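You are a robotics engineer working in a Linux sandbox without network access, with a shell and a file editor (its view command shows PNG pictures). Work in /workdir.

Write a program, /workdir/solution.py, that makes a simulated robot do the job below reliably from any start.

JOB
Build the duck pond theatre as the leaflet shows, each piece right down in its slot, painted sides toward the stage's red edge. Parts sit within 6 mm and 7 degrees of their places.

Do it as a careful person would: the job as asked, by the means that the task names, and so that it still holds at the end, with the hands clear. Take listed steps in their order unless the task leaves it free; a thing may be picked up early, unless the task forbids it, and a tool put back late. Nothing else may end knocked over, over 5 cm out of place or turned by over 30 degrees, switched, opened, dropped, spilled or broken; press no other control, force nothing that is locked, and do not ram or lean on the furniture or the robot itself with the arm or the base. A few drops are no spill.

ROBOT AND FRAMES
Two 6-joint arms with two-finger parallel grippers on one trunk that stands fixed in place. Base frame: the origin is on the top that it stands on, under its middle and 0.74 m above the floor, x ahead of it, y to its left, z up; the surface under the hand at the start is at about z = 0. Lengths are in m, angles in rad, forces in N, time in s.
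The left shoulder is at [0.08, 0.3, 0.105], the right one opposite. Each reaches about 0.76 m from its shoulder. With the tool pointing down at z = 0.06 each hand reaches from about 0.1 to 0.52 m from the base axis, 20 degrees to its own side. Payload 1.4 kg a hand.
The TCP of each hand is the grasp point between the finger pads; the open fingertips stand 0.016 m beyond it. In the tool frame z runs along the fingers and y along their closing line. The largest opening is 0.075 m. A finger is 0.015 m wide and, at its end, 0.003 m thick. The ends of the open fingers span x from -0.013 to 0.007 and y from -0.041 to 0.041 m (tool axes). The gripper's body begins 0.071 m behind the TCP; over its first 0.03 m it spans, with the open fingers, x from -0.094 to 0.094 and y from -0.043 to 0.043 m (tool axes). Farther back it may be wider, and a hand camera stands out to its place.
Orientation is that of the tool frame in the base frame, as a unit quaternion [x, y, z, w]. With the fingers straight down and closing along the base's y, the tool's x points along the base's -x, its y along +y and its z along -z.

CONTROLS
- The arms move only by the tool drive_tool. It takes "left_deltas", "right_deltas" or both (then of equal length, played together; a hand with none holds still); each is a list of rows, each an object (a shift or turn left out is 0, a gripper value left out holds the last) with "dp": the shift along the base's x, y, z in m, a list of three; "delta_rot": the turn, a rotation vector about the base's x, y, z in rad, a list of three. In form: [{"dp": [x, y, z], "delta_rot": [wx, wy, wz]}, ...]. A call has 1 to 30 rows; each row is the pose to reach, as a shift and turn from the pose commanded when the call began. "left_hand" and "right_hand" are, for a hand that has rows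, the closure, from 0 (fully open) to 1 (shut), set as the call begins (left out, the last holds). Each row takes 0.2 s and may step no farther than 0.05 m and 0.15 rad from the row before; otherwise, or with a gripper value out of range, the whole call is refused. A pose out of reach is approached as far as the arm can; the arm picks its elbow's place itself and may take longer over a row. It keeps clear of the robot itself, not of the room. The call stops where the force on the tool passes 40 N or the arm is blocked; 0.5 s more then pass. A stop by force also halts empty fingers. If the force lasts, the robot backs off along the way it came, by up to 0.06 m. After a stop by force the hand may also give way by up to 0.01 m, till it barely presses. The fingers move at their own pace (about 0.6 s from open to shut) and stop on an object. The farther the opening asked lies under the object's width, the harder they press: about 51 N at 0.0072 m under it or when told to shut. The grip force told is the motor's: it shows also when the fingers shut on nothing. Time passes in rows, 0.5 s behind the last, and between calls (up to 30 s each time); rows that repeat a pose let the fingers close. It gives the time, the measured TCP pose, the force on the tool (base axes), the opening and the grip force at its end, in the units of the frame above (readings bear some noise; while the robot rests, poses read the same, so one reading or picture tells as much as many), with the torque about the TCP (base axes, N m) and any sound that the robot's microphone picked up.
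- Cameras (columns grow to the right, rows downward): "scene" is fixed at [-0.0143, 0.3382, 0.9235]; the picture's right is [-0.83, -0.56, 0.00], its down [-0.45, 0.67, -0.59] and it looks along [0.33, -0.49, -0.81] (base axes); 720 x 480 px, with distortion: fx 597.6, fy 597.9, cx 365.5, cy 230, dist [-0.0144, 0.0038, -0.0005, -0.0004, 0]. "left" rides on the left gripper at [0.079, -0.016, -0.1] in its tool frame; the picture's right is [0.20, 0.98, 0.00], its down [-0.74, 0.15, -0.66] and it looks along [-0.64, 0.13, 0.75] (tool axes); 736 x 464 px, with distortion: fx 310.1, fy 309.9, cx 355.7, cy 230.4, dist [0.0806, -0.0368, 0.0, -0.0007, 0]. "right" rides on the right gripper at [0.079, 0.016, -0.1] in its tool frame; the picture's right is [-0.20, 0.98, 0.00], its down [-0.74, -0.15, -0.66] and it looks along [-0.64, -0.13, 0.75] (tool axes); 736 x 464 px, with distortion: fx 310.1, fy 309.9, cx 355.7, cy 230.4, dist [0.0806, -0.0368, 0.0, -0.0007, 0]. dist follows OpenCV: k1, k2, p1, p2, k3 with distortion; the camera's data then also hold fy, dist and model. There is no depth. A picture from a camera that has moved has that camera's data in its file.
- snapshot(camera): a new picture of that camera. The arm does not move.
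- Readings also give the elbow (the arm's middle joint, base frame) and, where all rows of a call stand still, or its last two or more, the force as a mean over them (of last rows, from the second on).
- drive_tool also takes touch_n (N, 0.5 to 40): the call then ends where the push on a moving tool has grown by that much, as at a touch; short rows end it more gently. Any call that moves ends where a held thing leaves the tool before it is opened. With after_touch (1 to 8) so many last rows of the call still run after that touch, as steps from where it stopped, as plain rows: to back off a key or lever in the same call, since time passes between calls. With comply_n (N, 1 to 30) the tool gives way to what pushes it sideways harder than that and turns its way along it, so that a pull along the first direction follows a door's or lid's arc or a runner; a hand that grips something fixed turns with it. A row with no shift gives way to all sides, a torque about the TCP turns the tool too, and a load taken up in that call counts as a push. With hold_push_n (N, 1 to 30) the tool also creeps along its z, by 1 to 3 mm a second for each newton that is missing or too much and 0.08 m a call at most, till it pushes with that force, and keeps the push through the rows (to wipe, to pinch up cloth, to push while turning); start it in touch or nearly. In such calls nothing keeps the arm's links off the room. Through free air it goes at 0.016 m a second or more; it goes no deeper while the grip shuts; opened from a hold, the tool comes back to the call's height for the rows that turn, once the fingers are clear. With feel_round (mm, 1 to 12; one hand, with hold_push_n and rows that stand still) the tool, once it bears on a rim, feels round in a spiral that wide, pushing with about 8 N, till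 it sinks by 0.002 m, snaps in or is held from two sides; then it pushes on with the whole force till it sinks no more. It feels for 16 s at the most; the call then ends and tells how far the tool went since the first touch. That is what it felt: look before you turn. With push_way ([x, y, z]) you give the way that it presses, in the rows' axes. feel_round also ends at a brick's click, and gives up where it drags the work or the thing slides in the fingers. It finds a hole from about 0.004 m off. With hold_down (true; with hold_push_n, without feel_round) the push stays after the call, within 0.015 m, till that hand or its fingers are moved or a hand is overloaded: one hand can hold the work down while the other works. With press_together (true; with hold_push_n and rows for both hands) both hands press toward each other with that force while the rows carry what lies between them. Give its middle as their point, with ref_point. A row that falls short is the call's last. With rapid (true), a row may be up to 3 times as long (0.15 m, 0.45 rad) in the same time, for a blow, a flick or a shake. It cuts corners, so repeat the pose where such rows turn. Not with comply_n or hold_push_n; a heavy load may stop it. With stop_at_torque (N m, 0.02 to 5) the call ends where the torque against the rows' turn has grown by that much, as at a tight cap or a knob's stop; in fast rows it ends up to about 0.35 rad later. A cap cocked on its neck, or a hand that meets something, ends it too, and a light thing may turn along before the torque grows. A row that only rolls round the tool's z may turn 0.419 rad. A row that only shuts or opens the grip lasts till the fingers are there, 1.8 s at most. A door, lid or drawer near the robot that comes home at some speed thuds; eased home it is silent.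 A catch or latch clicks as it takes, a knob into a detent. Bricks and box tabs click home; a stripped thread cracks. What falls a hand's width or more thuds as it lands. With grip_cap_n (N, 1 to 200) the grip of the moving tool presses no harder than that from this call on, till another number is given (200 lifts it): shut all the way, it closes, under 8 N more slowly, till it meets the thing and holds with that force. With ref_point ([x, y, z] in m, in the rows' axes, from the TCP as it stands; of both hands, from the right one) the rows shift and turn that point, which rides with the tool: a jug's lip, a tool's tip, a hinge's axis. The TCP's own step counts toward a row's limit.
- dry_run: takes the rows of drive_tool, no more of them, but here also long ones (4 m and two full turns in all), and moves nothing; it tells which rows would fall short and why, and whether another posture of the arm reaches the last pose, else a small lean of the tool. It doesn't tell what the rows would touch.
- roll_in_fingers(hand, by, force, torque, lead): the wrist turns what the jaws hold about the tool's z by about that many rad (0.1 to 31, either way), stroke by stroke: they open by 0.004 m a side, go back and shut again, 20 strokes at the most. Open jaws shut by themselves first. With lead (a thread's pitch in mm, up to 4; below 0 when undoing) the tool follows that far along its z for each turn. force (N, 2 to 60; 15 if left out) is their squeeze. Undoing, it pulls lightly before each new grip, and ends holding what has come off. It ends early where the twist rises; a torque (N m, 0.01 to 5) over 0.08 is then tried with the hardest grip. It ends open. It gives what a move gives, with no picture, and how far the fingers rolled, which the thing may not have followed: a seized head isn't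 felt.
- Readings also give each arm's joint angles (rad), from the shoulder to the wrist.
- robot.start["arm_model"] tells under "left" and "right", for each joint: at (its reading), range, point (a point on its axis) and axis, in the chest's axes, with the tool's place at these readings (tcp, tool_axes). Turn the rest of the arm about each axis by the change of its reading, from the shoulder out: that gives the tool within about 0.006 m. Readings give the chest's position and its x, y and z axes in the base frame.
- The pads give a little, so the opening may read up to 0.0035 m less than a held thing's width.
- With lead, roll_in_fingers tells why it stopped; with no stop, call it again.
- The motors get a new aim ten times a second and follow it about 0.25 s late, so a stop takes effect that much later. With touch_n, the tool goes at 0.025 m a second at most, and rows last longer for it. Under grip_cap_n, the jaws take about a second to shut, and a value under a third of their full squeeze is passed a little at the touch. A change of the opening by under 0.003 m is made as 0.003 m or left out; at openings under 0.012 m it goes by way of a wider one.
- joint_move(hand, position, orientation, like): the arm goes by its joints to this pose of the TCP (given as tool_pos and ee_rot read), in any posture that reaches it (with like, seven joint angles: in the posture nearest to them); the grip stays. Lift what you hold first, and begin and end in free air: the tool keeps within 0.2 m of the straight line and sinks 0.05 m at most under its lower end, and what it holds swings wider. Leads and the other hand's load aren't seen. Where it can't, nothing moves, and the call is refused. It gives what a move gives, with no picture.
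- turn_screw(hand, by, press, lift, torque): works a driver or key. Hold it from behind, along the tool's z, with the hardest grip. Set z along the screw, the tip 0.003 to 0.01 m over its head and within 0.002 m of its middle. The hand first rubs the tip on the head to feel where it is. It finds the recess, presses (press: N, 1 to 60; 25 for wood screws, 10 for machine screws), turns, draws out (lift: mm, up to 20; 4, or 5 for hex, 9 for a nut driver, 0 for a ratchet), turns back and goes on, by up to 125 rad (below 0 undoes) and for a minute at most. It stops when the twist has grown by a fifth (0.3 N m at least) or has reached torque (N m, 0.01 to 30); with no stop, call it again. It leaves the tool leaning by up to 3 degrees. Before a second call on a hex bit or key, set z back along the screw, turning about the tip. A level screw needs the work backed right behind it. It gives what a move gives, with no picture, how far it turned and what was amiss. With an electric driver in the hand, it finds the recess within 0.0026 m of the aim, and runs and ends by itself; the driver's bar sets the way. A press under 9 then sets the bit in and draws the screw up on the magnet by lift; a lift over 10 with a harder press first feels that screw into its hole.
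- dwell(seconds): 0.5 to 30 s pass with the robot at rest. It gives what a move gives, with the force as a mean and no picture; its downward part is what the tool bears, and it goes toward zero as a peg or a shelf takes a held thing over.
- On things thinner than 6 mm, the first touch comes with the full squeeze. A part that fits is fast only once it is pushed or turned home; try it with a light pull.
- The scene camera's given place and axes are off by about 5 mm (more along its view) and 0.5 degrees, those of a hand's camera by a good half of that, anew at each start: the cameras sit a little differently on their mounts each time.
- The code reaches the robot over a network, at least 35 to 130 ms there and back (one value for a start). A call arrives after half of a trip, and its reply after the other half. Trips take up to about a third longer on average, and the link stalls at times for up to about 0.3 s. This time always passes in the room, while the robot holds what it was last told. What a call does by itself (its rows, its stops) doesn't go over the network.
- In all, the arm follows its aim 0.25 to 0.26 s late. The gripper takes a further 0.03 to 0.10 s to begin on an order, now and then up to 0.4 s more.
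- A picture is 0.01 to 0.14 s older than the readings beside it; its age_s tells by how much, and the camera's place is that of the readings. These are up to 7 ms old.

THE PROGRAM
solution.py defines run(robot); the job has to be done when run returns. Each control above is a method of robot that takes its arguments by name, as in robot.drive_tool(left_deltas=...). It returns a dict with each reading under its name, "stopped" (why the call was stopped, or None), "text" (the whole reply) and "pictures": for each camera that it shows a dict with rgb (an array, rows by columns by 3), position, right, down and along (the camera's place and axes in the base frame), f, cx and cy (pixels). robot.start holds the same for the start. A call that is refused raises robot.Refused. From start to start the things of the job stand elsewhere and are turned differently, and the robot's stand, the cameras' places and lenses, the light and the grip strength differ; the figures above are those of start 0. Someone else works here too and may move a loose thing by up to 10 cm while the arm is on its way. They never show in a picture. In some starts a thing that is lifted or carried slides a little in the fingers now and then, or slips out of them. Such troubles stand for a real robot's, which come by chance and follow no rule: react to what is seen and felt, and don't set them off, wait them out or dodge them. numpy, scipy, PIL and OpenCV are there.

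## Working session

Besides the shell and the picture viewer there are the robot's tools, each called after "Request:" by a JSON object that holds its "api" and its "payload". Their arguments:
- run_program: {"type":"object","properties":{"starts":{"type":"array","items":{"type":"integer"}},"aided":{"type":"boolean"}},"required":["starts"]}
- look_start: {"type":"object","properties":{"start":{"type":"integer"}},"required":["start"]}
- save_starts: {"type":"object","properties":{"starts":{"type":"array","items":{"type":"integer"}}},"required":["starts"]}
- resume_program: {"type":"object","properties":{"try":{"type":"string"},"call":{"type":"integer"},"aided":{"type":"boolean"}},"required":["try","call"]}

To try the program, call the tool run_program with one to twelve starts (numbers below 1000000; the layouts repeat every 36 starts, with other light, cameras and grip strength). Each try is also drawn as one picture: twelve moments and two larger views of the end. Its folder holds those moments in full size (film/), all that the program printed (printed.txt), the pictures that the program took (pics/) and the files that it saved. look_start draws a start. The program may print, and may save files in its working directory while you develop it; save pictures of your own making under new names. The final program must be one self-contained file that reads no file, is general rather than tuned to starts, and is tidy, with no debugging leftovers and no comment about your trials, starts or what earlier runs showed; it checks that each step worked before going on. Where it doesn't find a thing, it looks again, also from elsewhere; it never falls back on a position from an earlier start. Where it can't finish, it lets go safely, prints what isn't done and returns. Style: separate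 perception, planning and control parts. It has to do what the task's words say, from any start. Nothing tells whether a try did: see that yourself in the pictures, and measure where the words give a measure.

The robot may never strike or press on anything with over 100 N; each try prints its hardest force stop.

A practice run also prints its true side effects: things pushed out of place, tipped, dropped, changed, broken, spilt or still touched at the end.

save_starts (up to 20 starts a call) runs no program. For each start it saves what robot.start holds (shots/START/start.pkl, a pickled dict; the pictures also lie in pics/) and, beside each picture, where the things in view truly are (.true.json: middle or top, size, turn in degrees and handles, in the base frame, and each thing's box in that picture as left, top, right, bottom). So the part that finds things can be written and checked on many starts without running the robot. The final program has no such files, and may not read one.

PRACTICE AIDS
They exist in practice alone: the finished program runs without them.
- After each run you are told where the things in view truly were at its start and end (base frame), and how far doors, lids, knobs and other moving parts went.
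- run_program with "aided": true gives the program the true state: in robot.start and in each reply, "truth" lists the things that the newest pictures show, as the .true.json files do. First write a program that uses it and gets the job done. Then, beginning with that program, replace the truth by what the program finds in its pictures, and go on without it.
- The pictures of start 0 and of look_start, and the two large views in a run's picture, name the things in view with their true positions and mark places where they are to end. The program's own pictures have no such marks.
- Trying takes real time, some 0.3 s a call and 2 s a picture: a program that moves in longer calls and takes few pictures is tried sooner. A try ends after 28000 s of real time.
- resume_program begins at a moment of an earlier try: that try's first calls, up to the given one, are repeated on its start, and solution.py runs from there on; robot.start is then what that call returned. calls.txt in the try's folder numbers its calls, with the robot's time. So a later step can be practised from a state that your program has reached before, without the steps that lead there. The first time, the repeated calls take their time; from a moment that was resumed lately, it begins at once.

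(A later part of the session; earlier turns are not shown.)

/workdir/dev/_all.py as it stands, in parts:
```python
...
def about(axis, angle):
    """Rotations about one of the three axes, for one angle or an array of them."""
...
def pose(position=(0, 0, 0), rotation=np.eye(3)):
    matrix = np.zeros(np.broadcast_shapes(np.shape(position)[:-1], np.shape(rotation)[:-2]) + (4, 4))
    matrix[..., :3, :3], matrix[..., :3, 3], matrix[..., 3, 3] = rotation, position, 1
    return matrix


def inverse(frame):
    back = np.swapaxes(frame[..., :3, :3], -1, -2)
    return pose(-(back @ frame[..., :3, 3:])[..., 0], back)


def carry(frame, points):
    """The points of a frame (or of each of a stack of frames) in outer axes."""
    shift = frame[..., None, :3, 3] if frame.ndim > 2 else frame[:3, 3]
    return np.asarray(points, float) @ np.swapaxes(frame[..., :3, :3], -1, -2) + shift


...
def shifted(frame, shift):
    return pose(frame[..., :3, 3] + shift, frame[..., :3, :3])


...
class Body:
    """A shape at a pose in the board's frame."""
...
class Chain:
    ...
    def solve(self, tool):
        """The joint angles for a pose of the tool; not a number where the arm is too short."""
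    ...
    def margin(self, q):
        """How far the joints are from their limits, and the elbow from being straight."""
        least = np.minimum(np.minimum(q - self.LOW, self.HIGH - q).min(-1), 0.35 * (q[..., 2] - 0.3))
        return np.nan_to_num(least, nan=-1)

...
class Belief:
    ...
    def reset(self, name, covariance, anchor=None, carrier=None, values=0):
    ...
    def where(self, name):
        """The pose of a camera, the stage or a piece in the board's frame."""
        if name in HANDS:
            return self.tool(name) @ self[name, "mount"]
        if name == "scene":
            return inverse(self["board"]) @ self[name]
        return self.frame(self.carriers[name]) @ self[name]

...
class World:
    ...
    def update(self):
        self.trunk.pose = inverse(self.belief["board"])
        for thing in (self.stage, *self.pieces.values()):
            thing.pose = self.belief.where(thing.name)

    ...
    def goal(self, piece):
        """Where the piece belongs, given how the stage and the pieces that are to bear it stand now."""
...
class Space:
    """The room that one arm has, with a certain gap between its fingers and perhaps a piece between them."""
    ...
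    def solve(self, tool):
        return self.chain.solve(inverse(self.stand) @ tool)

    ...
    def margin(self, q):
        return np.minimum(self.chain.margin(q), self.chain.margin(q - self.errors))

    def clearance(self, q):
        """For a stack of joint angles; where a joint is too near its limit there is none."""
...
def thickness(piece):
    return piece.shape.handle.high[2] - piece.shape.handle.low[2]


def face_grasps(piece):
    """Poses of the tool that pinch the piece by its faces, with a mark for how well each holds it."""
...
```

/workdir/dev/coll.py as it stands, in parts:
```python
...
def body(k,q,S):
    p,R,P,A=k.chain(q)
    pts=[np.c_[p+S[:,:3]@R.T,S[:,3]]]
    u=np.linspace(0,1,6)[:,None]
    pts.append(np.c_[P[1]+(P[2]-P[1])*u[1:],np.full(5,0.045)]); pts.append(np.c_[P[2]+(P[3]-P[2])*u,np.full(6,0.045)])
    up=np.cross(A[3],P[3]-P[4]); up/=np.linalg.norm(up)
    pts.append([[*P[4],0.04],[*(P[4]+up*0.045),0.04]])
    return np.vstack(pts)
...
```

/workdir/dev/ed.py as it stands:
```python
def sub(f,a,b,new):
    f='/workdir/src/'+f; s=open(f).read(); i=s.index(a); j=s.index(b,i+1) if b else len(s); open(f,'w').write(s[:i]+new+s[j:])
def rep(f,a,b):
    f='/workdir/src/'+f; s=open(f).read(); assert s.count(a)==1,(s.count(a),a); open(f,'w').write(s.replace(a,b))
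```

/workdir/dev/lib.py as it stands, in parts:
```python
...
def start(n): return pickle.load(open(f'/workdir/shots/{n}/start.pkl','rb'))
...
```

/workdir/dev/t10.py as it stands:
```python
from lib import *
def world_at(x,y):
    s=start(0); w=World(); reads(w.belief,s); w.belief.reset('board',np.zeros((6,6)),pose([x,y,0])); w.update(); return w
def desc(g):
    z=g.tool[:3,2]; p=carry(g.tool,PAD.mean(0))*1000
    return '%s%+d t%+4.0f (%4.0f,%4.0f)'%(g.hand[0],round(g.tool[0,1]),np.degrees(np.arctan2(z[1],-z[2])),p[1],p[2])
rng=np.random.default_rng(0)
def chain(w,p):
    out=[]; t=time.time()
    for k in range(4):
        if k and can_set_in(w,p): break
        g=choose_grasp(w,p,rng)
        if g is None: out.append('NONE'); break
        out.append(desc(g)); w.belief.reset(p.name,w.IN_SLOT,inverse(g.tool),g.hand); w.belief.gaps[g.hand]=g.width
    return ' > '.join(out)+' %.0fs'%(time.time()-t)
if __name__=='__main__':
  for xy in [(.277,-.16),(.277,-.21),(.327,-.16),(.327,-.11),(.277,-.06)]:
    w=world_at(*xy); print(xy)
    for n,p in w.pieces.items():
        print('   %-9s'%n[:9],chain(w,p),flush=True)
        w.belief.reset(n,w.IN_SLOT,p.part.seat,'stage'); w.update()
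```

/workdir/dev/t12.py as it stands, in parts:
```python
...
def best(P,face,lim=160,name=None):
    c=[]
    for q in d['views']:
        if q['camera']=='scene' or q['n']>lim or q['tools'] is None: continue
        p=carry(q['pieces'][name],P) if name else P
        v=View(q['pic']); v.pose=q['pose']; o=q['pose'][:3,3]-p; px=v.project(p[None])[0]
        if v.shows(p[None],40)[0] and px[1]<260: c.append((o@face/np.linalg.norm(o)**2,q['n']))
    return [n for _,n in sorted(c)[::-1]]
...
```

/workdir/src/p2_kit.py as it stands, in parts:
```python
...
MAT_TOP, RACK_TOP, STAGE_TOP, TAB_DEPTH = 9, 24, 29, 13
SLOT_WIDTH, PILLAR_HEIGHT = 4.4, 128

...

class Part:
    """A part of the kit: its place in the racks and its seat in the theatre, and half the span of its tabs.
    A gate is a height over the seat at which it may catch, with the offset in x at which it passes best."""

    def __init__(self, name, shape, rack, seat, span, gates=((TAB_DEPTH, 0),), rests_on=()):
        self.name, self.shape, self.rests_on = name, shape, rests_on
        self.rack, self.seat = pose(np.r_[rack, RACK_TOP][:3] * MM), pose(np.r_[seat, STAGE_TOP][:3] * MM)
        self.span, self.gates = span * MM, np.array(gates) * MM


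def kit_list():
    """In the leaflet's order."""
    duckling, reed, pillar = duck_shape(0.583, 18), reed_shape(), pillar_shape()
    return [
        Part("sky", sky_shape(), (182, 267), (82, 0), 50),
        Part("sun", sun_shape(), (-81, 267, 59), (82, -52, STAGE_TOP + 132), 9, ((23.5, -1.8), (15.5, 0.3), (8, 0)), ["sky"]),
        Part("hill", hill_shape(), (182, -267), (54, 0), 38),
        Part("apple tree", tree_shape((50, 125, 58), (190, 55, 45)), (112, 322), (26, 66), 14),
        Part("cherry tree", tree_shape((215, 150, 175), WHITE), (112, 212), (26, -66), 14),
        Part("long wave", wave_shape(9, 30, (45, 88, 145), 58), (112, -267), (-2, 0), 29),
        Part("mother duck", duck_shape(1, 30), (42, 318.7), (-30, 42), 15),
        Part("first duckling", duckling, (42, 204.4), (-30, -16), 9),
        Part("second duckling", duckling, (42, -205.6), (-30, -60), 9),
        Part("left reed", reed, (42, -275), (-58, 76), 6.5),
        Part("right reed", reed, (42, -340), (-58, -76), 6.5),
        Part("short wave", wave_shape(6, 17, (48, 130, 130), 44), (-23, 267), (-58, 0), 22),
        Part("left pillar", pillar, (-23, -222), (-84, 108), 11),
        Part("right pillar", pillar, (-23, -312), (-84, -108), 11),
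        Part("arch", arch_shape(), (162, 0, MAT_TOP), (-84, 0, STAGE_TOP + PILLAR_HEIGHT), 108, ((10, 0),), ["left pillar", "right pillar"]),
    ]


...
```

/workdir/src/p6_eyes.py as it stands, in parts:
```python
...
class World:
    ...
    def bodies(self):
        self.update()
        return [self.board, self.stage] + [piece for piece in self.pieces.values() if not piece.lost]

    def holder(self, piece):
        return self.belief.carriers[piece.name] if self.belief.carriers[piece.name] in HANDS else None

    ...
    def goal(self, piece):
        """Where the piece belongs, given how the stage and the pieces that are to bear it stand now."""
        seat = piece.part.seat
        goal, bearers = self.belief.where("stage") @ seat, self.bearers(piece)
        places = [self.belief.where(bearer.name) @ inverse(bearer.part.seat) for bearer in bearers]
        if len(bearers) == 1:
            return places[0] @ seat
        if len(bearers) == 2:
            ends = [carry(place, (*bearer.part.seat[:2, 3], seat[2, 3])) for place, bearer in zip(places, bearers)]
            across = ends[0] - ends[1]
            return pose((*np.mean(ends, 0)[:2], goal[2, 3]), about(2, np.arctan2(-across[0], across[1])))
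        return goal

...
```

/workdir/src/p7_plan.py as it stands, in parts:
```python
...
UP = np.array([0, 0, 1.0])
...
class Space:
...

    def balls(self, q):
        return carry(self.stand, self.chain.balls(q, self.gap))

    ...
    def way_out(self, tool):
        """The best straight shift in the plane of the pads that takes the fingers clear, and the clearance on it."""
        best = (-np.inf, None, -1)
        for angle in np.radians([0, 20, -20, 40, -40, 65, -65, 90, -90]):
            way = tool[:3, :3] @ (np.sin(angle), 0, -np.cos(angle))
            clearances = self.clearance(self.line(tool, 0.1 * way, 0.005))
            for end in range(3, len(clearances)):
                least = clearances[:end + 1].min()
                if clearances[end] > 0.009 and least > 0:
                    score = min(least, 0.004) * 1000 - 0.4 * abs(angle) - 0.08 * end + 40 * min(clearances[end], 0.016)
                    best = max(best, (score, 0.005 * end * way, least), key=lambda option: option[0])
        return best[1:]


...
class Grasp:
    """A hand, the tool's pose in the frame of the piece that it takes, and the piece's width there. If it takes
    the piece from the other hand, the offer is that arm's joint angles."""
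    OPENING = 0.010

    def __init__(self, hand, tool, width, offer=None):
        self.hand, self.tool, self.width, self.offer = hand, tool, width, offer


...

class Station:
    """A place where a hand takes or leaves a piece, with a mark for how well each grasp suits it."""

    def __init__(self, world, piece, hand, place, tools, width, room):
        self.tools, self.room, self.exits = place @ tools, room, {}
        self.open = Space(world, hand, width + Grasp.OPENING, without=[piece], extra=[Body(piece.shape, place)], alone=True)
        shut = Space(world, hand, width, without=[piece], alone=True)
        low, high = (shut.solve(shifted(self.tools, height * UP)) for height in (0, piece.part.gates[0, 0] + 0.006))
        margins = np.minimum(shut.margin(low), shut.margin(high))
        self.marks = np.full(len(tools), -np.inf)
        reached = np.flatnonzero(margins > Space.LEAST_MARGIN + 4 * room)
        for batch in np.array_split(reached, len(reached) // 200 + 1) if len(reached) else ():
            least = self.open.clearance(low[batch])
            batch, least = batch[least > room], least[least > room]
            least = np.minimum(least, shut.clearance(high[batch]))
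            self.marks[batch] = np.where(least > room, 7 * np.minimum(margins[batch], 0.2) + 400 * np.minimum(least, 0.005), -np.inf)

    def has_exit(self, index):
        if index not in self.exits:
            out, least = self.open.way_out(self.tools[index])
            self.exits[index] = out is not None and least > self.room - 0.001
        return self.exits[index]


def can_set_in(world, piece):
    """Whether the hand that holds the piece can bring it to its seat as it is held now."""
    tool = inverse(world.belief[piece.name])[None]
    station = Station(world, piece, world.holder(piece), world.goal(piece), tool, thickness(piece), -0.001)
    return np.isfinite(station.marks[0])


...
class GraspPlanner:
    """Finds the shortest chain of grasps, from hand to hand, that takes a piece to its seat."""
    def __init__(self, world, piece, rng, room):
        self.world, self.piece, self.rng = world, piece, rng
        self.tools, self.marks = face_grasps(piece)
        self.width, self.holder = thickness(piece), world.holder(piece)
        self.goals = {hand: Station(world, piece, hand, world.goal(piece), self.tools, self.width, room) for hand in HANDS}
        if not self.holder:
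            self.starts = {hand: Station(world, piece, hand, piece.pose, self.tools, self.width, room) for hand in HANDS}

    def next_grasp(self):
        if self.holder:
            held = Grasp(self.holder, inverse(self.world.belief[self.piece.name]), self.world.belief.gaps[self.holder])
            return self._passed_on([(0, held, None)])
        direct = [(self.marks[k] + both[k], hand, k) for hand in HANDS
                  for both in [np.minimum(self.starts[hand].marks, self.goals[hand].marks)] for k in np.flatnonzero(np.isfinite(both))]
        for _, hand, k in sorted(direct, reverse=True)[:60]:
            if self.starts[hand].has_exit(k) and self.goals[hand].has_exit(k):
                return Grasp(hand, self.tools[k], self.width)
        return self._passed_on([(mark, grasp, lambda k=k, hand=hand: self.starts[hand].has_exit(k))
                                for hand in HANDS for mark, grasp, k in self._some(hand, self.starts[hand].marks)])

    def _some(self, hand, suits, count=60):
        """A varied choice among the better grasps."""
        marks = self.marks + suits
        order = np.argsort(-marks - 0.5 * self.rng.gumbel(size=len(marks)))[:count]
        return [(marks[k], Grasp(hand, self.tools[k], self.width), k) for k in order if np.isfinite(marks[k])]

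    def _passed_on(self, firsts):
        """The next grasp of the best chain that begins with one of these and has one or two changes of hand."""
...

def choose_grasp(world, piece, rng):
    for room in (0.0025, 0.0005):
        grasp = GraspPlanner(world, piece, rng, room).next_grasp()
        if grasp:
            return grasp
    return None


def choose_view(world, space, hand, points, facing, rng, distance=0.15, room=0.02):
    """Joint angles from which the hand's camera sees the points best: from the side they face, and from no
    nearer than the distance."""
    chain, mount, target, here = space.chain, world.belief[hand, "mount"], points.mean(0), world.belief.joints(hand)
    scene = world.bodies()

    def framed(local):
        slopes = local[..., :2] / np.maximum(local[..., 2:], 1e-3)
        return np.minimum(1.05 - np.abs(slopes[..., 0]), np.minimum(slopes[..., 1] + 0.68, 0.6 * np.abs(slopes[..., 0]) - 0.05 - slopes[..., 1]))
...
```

```bash
cd /workdir/dev; cat > t11.py <<'E'
from t10 import *
def upto(xy,name):
    w=world_at(*xy)
    for n,p in w.pieces.items():
        if n==name: break
        w.belief.reset(n,w.IN_SLOT,p.part.seat,'stage'); w.update()
    return w,p
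def why(xy,name,hands=HANDS,lean=0):
    w,p=upto(xy,name)
    if lean: w.belief.reset('sky',w.IN_SLOT,w.pieces['sky'].part.seat@pose(rotation=about(1,lean)),'stage')
    tools,marks=face_grasps(p); width=thickness(p); gap=width+.01; rise=(p.part.gates[0,0]+.006)*UP
    z=tools[:,:3,2]; key=np.c_[np.round(tools[:,0,1]),np.round(np.degrees(np.arctan2(z[:,1],-z[:,2])))]
    for hand in hands:
        sp=[Space(w,hand,gap,without=[p],extra=[Body(p.shape,pl)],alone=True) for pl in (p.pose,w.goal(p))]
        q=np.array([sp[0].solve(shifted(pl@tools,l)) for pl in (p.pose,w.goal(p)) for l in (0*UP,rise)]); m=sp[0].margin(q)
        for k in np.unique(key,axis=0):
            I=np.flatnonzero((key==k).all(1)); a=m[:2,I].min(0)>.02; b=m[2:,I].min(0)>.02
            if not(a.any() or b.any()): continue
            for s in sp: s.LEAST_MARGIN=.02
            c0=np.where(a,sp[0].clearance(q[0,I]),-1); c1=np.where(b,sp[1].clearance(q[2,I]),-1); both=np.minimum(c0,c1); j=both.argmax() if both.max()>-1 else np.maximum(c0,c1).argmax()
            if max(c0.max(),c1.max())>-.002: print(' ',hand[0],k,'pick %3.0f place %3.0f both %5.1f'%(max(c0.max()*1000,-99),max(c1.max()*1000,-99),max(both.max()*1000,-99)),(carry(tools[I[j]],PAD.mean(0))[1:]*1000).round(),'%.2f %.2f'%(m[:2,I[j]].min(),m[2:,I[j]].min()))
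if __name__=='__main__':
  for xy,n in [((.277,-.16),'sun'),((.277,-.16),'hill')]: print(xy,n); why(xy,n)
  why((.277,-.16),'long wave',['right'])
E
python t11.py
```

```text
(0.277, -0.16) sun
  l [ -1. -60.] pick   5 place -99 both -99.0 [0. 3.] 0.16 -0.67
  l [ -1. -50.] pick   5 place -99 both -99.0 [-3.  6.] 0.09 -0.59
  l [ -1. -40.] pick   5 place -99 both -99.0 [0. 3.] 0.04 -0.53
  l [  1. -70.] pick   5 place  -3 both  -3.5 [-3.  9.] 0.21 0.35
  l [  1. -60.] pick   5 place  -3 both  -3.5 [-6. -3.] 0.29 0.24
  l [  1. -50.] pick   5 place  -3 both  -3.5 [6. 3.] 0.43 0.04
  l [  1. -40.] pick   5 place -99 both -99.0 [-3.  6.] 0.56 -1.00
  l [  1. -30.] pick   5 place -99 both -99.0 [-3.  6.] 0.66 -1.00
  l [  1. -20.] pick   5 place -99 both -99.0 [-6.  9.] 0.54 -1.00
  l [  1. -10.] pick   5 place -99 both -99.0 [-9.  3.] 0.45 -1.00
  l [1. 0.] pick   5 place -99 both -99.0 [-9.  3.] 0.32 -1.00
  l [ 1. 10.] pick   5 place -99 both -99.0 [-3.  6.] 0.19 -1.00
  l [ 1. 20.] pick   5 place -99 both -99.0 [-3.  6.] 0.06 -1.00
  r [-1.  0.] pick   3 place -99 both -99.0 [-6. -6.] 0.02 -0.08
  r [-1. 10.] pick   5 place -99 both -99.0 [-6.  3.] 0.29 -0.07
  r [-1. 20.] pick   5 place -99 both -99.0 [0. 6.] 0.38 -0.04
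  r [-1. 30.] pick   5 place   3 both   3.3 [ 3. -3.] 0.47 0.02
  r [-1. 40.] pick   5 place   3 both   3.1 [ 0. -9.] 0.56 0.04
  r [-1. 50.] pick   5 place -99 both -99.0 [-3.  6.] 0.62 -0.07
  r [-1. 60.] pick  -1 place -99 both -99.0 [-3.  9.] 0.69 -0.16
  r [ 1. 20.] pick -99 place   3 both -99.0 [ 0. -3.] -0.69 0.02
  r [ 1. 30.] pick -99 place   5 both -99.0 [3. 3.] -0.69 0.02
  r [ 1. 40.] pick -99 place   5 both -99.0 [0. 3.] -0.71 0.02
  r [ 1. 50.] pick -99 place   4 both -99.0 [ 3. -3.] -0.75 0.04
(0.277, -0.16) hill
  l [  1. -60.] pick -99 place   1 both -99.0 [99. 57.] -1.00 0.59
  r [ -1. -70.] pick  -0 place -99 both -99.0 [33. 70.] 0.07 -0.77
  r [ -1. -60.] pick   5 place -99 both -99.0 [22. 63.] 0.26 -0.55
  r [ -1. -50.] pick   5 place -99 both -99.0 [22. 51.] 0.34 -0.37
  r [ -1. -40.] pick   5 place -99 both -99.0 [11. 51.] 0.37 -0.19
  r [ -1. -30.] pick   5 place -99 both -99.0 [ 0. 51.] 0.36 -0.04
  r [ -1. -20.] pick   5 place  -4 both  -3.9 [88. 13.] 0.35 0.03
  r [ -1. -10.] pick   5 place  -4 both  -4.0 [99. 44.] 0.22 0.05
  r [-1.  0.] pick   5 place  -4 both  -4.3 [44. 76.] 0.08 0.15
  r [-1. 10.] pick   5 place  -4 both  -4.5 [77. 63.] 0.09 0.30
  r [-1. 20.] pick   5 place  -4 both  -4.5 [77. 63.] 0.03 0.43
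  r [-1. 30.] pick   5 place  -4 both -15.0 [44. 13.] 0.08 0.59
  r [  1. -70.] pick   5 place -99 both -99.0 [11. 57.] 0.19 -0.78
  r [  1. -60.] pick   5 place -99 both -99.0 [-22.  51.] 0.42 -0.58
  r [  1. -50.] pick   5 place -99 both -99.0 [-11.  44.] 0.40 -0.45
  r [  1. -40.] pick   5 place -99 both -99.0 [-44.  57.] 0.37 -0.22
  r [  1. -30.] pick   5 place -15 both -14.6 [-88.  51.] 0.31 0.07
  r [  1. -20.] pick   5 place -12 both -12.5 [-66.  57.] 0.23 0.13
  r [  1. -10.] pick   5 place  -8 both  -7.9 [ 0. 63.] 0.13 0.04
  r [1. 0.] pick   5 place  -8 both  -7.9 [33. 70.] 0.05 0.03
  r [ 1. 10.] pick   5 place  -4 both -13.0 [55. 63.] 0.04 0.05
  r [ 1. 20.] pick   5 place   2 both -15.0 [44. 32.] 0.07 0.16
  r [ 1. 30.] pick   5 place   5 both -15.0 [88. 44.] 0.05 0.06
  r [ 1. 40.] pick -99 place   5 both -99.0 [-99.  44.] -1.00 0.30
  r [ 1. 50.] pick -99 place   5 both -99.0 [-88.  51.] -1.00 0.25
  r [ -1. -40.] pick   5 place -99 both -99.0 [-22.  27.] 0.46 0.01
  r [ -1. -30.] pick   5 place  -4 both -11.8 [44. 18.] 0.51 0.02
  r [ -1. -20.] pick   5 place  -3 both  -4.5 [-77.  24.] 0.16 0.29
  r [ -1. -10.] pick   5 place  -4 both  -4.5 [-66.  24.] 0.13 0.35
  r [-1.  0.] pick   5 place  -2 both  -2.5 [-33.  27.] 0.14 0.39
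  r [-1. 10.] pick   5 place  -2 both  -2.0 [-11.  27.] 0.11 0.47
  r [-1. 20.] pick   5 place   3 both   2.6 [ 0. 24.] 0.04 0.56
  r [-1. 30.] pick   5 place   2 both  -4.2 [44. 27.] 0.05 0.64
  r [-1. 40.] pick -99 place   2 both -99.0 [33. 27.] -0.12 0.68
  r [-1. 50.] pick -99 place   2 both -99.0 [44. 27.] -0.24 0.65
  r [  1. -60.] pick   2 place -99 both -99.0 [-22.  27.] 0.49 -0.67
  r [  1. -50.] pick   5 place -99 both -99.0 [-33.  27.] 0.56 -0.51
  r [  1. -40.] pick   5 place -99 both -99.0 [-77.  18.] 0.53 -0.23
  r [  1. -30.] pick   5 place -99 both -99.0 [-66.  27.] 0.49 -0.10
  r [  1. -20.] pick   5 place -12 both -11.7 [-77.  27.] 0.44 0.09
  r [  1. -10.] pick   5 place  -4 both  -4.5 [-33.  27.] 0.40 0.06
  r [1. 0.] pick   5 place  -4 both  -4.5 [-88.  15.] 0.28 0.42
  r [ 1. 10.] pick   5 place  -4 both  -4.4 [-88.  15.] 0.13 0.45
  r [ 1. 20.] pick   5 place  -3 both  -4.5 [-55.  24.] 0.02 0.46
  r [ 1. 30.] pick   5 place  -5 both -14.5 [55.  9.] 0.22 0.12
```

```bash
cd /workdir/dev; cat > t14.py <<'E'
from t11 import *
print([ (j['range']) for j in start(0)['arm_model']['right']['joints']] if 'joints' in start(0)['arm_model']['right'] else start(0)['arm_model']['right'])
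for xy in [(.277,-.16),(.277,-.21),(.327,-.16)]:
    w,p=upto(xy,'sun'); sp=Space(w,'right',.0208,without=[p],alone=True); sp.LEAST_MARGIN=-1;print(xy)
    for side in (-1,):
      for tilt in range(-10,71,10):
        axes = about(0, np.radians(tilt)) @ np.array([[0, side, 0], [side, 0, 0], [0, 0, -1]]); T=pose((0,0,.003)-axes@PINCH,axes)
        q=sp.solve(np.array([shifted(w.goal(p)@T,h*UP) for h in (0,.028)])); print(side,tilt,q.round(2).tolist(),sp.clearance(q)*1000)
E
python t14.py
```

```text
{'at': [-0.96744, 0.4215, 0.0, 1.34757, 1.37514, 1.58127, -0.95138], 'range': [[-2.58309, 3.01942], [-1.53589, 2.05949], [0.0, 0.0], [0.03491, 3.05433], [-1.53589, 1.53589], [0.03491, 3.10669], [-2.05949, 2.05949]], 'point': [[0.06, -0.3, -0.0409], [0.0714, -0.3165, 0.0], [0.0714, -0.3165, 0.0], [0.1326, -0.4054, 0.2409], [0.2756, -0.6129, 0.2515], [0.2979, -0.6453, 0.1774], [0.2751, -0.6129, 0.1422]], 'axis': [[0.0, 0.0, 1.0], [0.8235, 0.5674, 0.0], [0.0, 0.0, 0.0], [0.8235, 0.5674, 0.0], [0.8235, 0.5674, 0.0], [-0.5674, 0.8235, 0.0026], [-0.0101, -0.0038, -0.9999]], 'slides': [False, False, False, False, False, False, False], 'tcp': [0.2298, -0.6127, 0.0117], 'tool_axes': [[-0.9998, 0.0161, 0.01], [0.0161, 0.9999, -0.004], [-0.0101, -0.0038, -0.9999]]}
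(0.277, -0.16)
-1 -10 [[0.49, 0.29, 1.34, 1.59, 1.72, -1.08], [0.49, 0.32, 1.19, 1.71, 1.72, -1.08]] [ 8.4    17.0164]
-1 0 [[0.41, 0.22, 1.39, 1.53, 1.57, -1.16], [0.41, 0.25, 1.24, 1.65, 1.57, -1.16]] [ 8.4    17.1504]
-1 10 [[0.32, 0.17, 1.44, 1.48, 1.41, -1.25], [0.32, 0.2, 1.29, 1.6, 1.41, -1.25]] [ 8.4   16.068]
-1 20 [[0.22, 0.12, 1.49, 1.44, 1.23, -1.34], [0.22, 0.15, 1.35, 1.56, 1.23, -1.34]] [ 8.4    15.2212]
-1 30 [[0.12, 0.1, 1.54, 1.42, 1.05, -1.43], [0.12, 0.13, 1.4, 1.54, 1.05, -1.43]] [ 8.4    14.6224]
-1 40 [[0.03, 0.1, 1.59, 1.43, 0.87, -1.54], [0.03, 0.12, 1.46, 1.54, 0.87, -1.54]] [ 8.4    14.8671]
-1 50 [[-0.06, 0.13, 1.63, 1.46, 0.7, -1.67], [-0.06, 0.14, 1.5, 1.57, 0.7, -1.67]] [ 8.4    15.4718]
-1 60 [[-0.14, 0.18, 1.66, 1.54, 0.54, -1.84], [-0.14, 0.18, 1.54, 1.65, 0.54, -1.84]] [ 8.4    14.5103]
-1 70 [[-0.2, 0.27, 1.67, 1.7, 0.4, -2.11], [-0.2, 0.26, 1.57, 1.81, 0.4, -2.11]] [ 8.4    14.7625]
(0.277, -0.21)
-1 -10 [[0.35, 0.2, 1.46, 1.54, 1.73, -1.22], [0.35, 0.23, 1.31, 1.66, 1.73, -1.22]] [ 8.4    17.0164]
-1 0 [[0.26, 0.16, 1.47, 1.51, 1.57, -1.31], [0.26, 0.18, 1.32, 1.63, 1.57, -1.31]] [ 8.4    17.1504]
-1 10 [[0.16, 0.13, 1.49, 1.5, 1.4, -1.41], [0.16, 0.16, 1.34, 1.62, 1.4, -1.41]] [ 8.4   16.068]
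-1 20 [[0.06, 0.11, 1.51, 1.5, 1.22, -1.51], [0.06, 0.14, 1.36, 1.62, 1.22, -1.51]] [ 8.4    15.2212]
-1 30 [[-0.04, 0.12, 1.52, 1.52, 1.05, -1.62], [-0.04, 0.15, 1.38, 1.64, 1.05, -1.62]] [ 8.4    14.6224]
-1 40 [[-0.14, 0.15, 1.54, 1.57, 0.88, -1.75], [-0.14, 0.17, 1.4, 1.69, 0.88, -1.75]] [ 8.4    14.8671]
-1 50 [[-0.23, 0.21, 1.55, 1.65, 0.73, -1.91], [-0.23, 0.22, 1.42, 1.77, 0.73, -1.91]] [ 8.4    15.4718]
-1 60 [[-0.3, 0.28, 1.55, 1.78, 0.6, -2.12], [-0.3, 0.29, 1.44, 1.89, 0.6, -2.12]] [ 8.4    14.5103]
-1 70 [[-0.36, 0.39, 1.56, 1.96, 0.49, -2.4], [-0.36, 0.38, 1.46, 2.07, 0.49, -2.4]] [ 8.4    14.7625]
(0.327, -0.16)
-1 -10 [[0.43, 0.49, 1.06, 1.66, 1.73, -1.14], [0.43, 0.54, 0.87, 1.81, 1.73, -1.14]] [ 8.4    17.0164]
-1 0 [[0.35, 0.42, 1.12, 1.6, 1.57, -1.22], [0.35, 0.47, 0.93, 1.74, 1.57, -1.22]] [ 8.4    17.1504]
-1 10 [[0.27, 0.37, 1.18, 1.54, 1.4, -1.29], [0.27, 0.41, 1.0, 1.68, 1.4, -1.29]] [ 8.4   16.068]
-1 20 [[0.19, 0.33, 1.24, 1.5, 1.23, -1.37], [0.19, 0.37, 1.07, 1.63, 1.23, -1.37]] [ 8.4    15.2212]
-1 30 [[0.1, 0.31, 1.3, 1.48, 1.05, -1.45], [0.1, 0.34, 1.14, 1.6, 1.05, -1.45]] [ 8.4    14.6224]
-1 40 [[0.02, 0.3, 1.35, 1.47, 0.87, -1.54], [0.02, 0.33, 1.2, 1.6, 0.87, -1.54]] [ 8.4    14.8671]
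-1 50 [[-0.05, 0.32, 1.39, 1.49, 0.7, -1.65], [-0.05, 0.34, 1.25, 1.61, 0.7, -1.65]] [ 8.4    15.4718]
-1 60 [[-0.12, 0.37, 1.42, 1.56, 0.54, -1.81], [-0.12, 0.38, 1.29, 1.68, 0.54, -1.81]] [ 8.4    14.5103]
-1 70 [[-0.17, 0.45, 1.42, 1.72, 0.39, -2.04], [-0.17, 0.45, 1.31, 1.83, 0.39, -2.04]] [ 8.4    14.7625]
```

```bash
cd /workdir/dev; python - <<'E'
from ed import *
f='p2_kit.py'
sub(f,'class Part:','def kit_list','''class Part:
    """A part of the kit: its place in the racks, its seat in the theatre, and half the span of its tabs.

    A gate is a height over the seat at which it may catch, with the offset in x at which it passes best.
    It goes in leaning forward by so many rad, and so many more for each mm of height, to spare the wrist or a neighbour.
    """

    def __init__(self, name, shape, rack, seat, span, gates=((TAB_DEPTH, 0),), rests_on=(), lean=(0, 0)):
        self.name, self.shape, self.rests_on, self.lean = name, shape, rests_on, lean
        self.rack, self.seat = pose(np.r_[rack, RACK_TOP][:3] * MM), pose(np.r_[seat, STAGE_TOP][:3] * MM)
        self.span, self.gates = span * MM, np.array(gates) * MM

    def way_in(self, height, offset=0.0):
        """Its pose at this height on the way in, in the frame of its seat."""
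        lean = self.lean[0] + self.lean[1] * np.clip(height / MM, 0, 30)
        return pose(rotation=about(1, -lean)) @ pose((offset, 0, height))


''')
rep(f,'''9, ((23.5, -1.8), (15.5, 0.3), (8, 0)), ["sky"]),''','''9,
             gates=((23, -1.8), (15.5, 0.3), (8, -0.2)), rests_on=["sky"], lean=(0.04, 0.005)),''')
rep(f,'(54, 0), 38),','(54, 0), 38, lean=(0.02, 0)),')
rep(f,'''108, ((10, 0),), ["left pillar", "right pillar"]),''','''108,
             gates=((10, 0),), rests_on=["left pillar", "right pillar"]),''')
rep(f,'SLOT_WIDTH, PILLAR_HEIGHT = 4.4, 128','SLOT_WIDTH, SLOT_PLAY, PILLAR_HEIGHT = 4.4, 0.026, 128')
f='p6_eyes.py'
rep(f,"            return places[0] @ seat\n","            return pose((places[0] @ seat)[:3, 3], goal[:3, :3])\n")
rep(f,'''    def holder(self, piece):''','''    def giving_way(self, body, piece):
        """The body as it stands once a hand at the piece's seat has brushed it aside in its slot."""
        if not isinstance(body, Thing) or self.belief.carriers[body.name] != "stage":
            return body
        side = np.sign(body.part.seat[0, 3] - piece.part.seat[0, 3])
        foot = pose((body.part.seat[0, 3], 0, STAGE_TOP * MM))
        leaning = self.stage.pose @ foot @ pose(rotation=about(1, side * SLOT_PLAY)) @ inverse(foot) @ body.part.seat
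        return Body(body.shape, leaning) if side else body

    def holder(self, piece):''')
f='p7_plan.py'
rep(f,'''    def balls(self, q):''','''    def near_seat(self, world, piece):
        self.bodies = [world.giving_way(body, piece) for body in self.bodies]
        return self

    def balls(self, q):''')
rep(f,"    OPENING = 0.010\n","    OPENING, RELEASE = 0.010, 0.005\n")
sub(f,'class Station:','    def has_exit','''class Station:
    """Where a hand takes a piece, or leaves it in its seat, with a mark for how well each grasp suits that."""

    def __init__(self, world, piece, hand, tools, width, room, at_seat):
        rise = piece.part.gates[0, 0] + 0.005
        places = [world.goal(piece) @ piece.part.way_in(h) if at_seat else shifted(piece.pose, h * UP) for h in (0, rise)]
        self.tools, self.room, self.exits = places[0] @ tools, room, {}
        gap = width + (Grasp.RELEASE if at_seat else Grasp.OPENING)
        self.open = Space(world, hand, gap, without=[piece], alone=True)
        shut = Space(world, hand, width, without=[piece], alone=True)
        if at_seat:
            self.open.near_seat(world, piece), shut.near_seat(world, piece)
        low, high = (shut.solve(place @ tools) for place in places)
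        margins = np.minimum(shut.margin(low), shut.margin(high))
        self.marks = np.full(len(tools), -np.inf)
        self.open.LEAST_MARGIN = shut.LEAST_MARGIN = 0.03 + 12 * room
        reached = np.flatnonzero(margins > shut.LEAST_MARGIN)
        for batch in np.array_split(reached, len(reached) // 200 + 1) if len(reached) else ():
            least = self.open.clearance(low[batch])
            batch, least = batch[least > room], least[least > room]
            least = np.minimum(least, shut.clearance(high[batch]))
            self.marks[batch] = np.where(least > room, 7 * np.minimum(margins[batch], 0.2) + 400 * np.minimum(least, 0.005), -np.inf)
        self.open.bodies.append(Body(piece.shape, places[0]))

''')
rep(f,"self.exits[index] = out is not None and least > self.room - 0.001","self.exits[index] = out is not None and least > min(self.room - 0.001, 0.001)")
rep(f,"station = Station(world, piece, world.holder(piece), world.goal(piece), tool, thickness(piece), -0.001)","station = Station(world, piece, world.holder(piece), tool, thickness(piece), -0.0015, True)")
rep(f,"Station(world, piece, hand, world.goal(piece), self.tools, self.width, room)","Station(world, piece, hand, self.tools, self.width, room, True)")
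rep(f,"Station(world, piece, hand, piece.pose, self.tools, self.width, room)","Station(world, piece, hand, self.tools, self.width, room, False)")
rep(f,"                if clearances[end] > 0.009 and least > 0:","                if clearances[end] > 0.009 and least > -0.002:")
sub(f,'    def next_grasp(self):','    def _some(','''    def direct(self):
        """A grasp that serves from where the piece stands to its seat."""
        options = [(self.marks[k] + both[k], hand, k) for hand in self.starts
                   for both in [np.minimum(self.starts[hand].marks, self.goals[hand].marks)] for k in np.flatnonzero(np.isfinite(both))]
        for _, hand, k in sorted(options, reverse=True)[:60]:
            if self.starts[hand].has_exit(k) and self.goals[hand].has_exit(k):
                return Grasp(hand, self.tools[k], self.width)
        return None

    def indirect(self):
        if self.holder:
            held = Grasp(self.holder, inverse(self.world.belief[self.piece.name]), self.world.belief.gaps[self.holder])
            return self._passed_on([(0, held, None)])
        return self._passed_on([(mark, grasp, lambda k=k, hand=hand: self.starts[hand].has_exit(k))
                                for hand in HANDS for mark, grasp, k in self._some(hand, self.starts[hand].marks)])

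''')
rep(f,'''        if not self.holder:
            self.starts = {hand: Station(world, piece, hand, self.tools, self.width, room, False) for hand in HANDS}''','''        self.starts = {hand: Station(world, piece, hand, self.tools, self.width, room, False) for hand in HANDS if not self.holder}''')
sub(f,'def choose_grasp','def choose_view','''def choose_grasp(world, piece, rng):
    """The next grasp on the piece's way: roomy rather than tight, and by one hand rather than by two."""
    planners = []
    for room in (0.0025, 0.0005):
        planners.append(GraspPlanner(world, piece, rng, room))
        if grasp := planners[-1].direct():
            return grasp
    return planners[0].indirect() or planners[1].indirect()


''')
E
python -c "import sys; print(sys.version)"; timeout 570 python t10.py | awk '/^\(/{printf "\n%s\n",$0;next}{printf "%s |",$0}' | sed 's/  */ /g'
```

```text
3.13.15 (main, Aug  5 2026, 12:25:43) [GCC 15.3.0]

(0.277, -0.16)
 sky l+1 t -50 ( 0, 103) 1s | sun r-1 t +40 ( 0, -0) 1s | hill r-1 t +0 ( 33, 70) 2s | apple tre l+1 t -20 ( 0, 64) 1s | cherry tr l+1 t -40 ( 16, 91) 1s | long wave r-1 t +20 ( 0, 18) 4s | mother du l+1 t -10 ( 2, 19) 2s | first duc l+1 t -20 ( 1, 16) 1s | second du r-1 t +0 ( -2, 13) 1s | left reed r-1 t -10 ( 0, 14) 1s | right ree r+1 t +0 ( 0, 14) 1s | short wav r-1 t +10 ( 9, 15) 1s | left pill r-1 t +0 ( 0, 64) 2s | right pil r+1 t +20 ( -3, 21) 2s | arch l+1 t -50 ( 0, 20) 3s |
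(0.277, -0.21)
 sky l+1 t -50 ( 0, 103) 1s | sun r-1 t +0 ( 0, -3) 1s | hill r-1 t +0 ( 33, 70) 2s | apple tre l+1 t -30 ( 0, 64) 2s | cherry tr r-1 t +20 ( 0, 91) 1s | long wave r+1 t -10 ( 11, 21) 4s | mother du r-1 t +20 ( 2, 19) 2s | first duc r-1 t +0 ( -2, 13) 1s | second du r-1 t +0 ( -2, 13) 1s | left reed r-1 t -20 ( 3, 14) 1s | right ree r+1 t +0 ( 0, 14) 1s | short wav r-1 t +0 ( -9, 15) 1s | left pill r-1 t -20 ( 3, 21) 2s | right pil r+1 t +0 ( 0, 64) 1s | arch l+1 t -50 ( 11, 20) 3s |
(0.327, -0.16)
 sky l+1 t -60 ( 0, 114) 1s | sun r-1 t +40 ( 0, -0) 1s | hill r-1 t -10 ( -77, 25) > l+1 t -50 ( 88, 57) 9s | apple tre l+1 t -30 ( 0, 64) 1s | cherry tr l+1 t -40 ( 26, 73) 1s | long wave r-1 t +20 ( 0, 18) 2s | mother du l+1 t -20 ( 2, 19) 2s | first duc l+1 t -30 ( 1, 16) 1s | second du r-1 t +0 ( -2, 13) 1s | left reed r-1 t -10 ( 0, 14) 1s | right ree r+1 t +0 ( 0, 14) 1s | short wav r-1 t +10 ( -18, 15) 1s | left pill r-1 t +0 ( 0, 64) 2s | right pil r-1 t -20 ( 6, 43) 2s | arch r-1 t +40 ( 0, 20) 3s |
(0.327, -0.11)
 sky r-1 t +70 ( -22, 125) 1s | sun r-1 t +40 ( 0, -0) 1s | hill r-1 t -10 ( -33, 32) > l+1 t -50 ( 99, 44) 6s | apple tre l+1 t -20 ( 0, 64) 1s | cherry tr l+1 t -40 ( 16, 91) 1s | long wave r-1 t +20 ( 0, 18) 2s | mother du l+1 t -10 ( 2, 19) 2s | first duc l+1 t -20 ( 1, 16) 1s | second du r-1 t +0 ( -2, 13) 1s | left reed r-1 t +0 ( 0, 14) 1s | right ree r-1 t -10 ( 0, 14) 1s | short wav l+1 t -10 ( -9, 15) 1s | left pill r-1 t +10 ( 0, 64) 2s | right pil r+1 t +20 ( -3, 21) 2s | arch r-1 t +30 ( 0, 20) 3s |
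(0.277, -0.06)
 sky r-1 t +70 ( 0, 125) 1s | sun r-1 t +40 ( 0, -0) 1s | hill r-1 t +10 ( 33, 70) 2s | apple tre l+1 t -10 ( 0, 64) 1s | cherry tr l+1 t -30 ( 0, 73) 2s | long wave r-1 t +20 ( 0, 18) 2s | mother du l+1 t +0 ( 2, 14) 2s | first duc l+1 t -10 ( 1, 16) 1s | second du r-1 t +0 ( -2, 13) 1s | left reed r-1 t +0 ( 0, 14) 1s | right ree r-1 t +0 ( 0, 14) 1s | short wav l+1 t +0 ( 9, 15) 1s | left pill r-1 t +10 ( 0, 64) 2s | right pil r+1 t +20 ( -3, 21) 3s | arch r-1 t +20 ( 0, 16) 4s |
```

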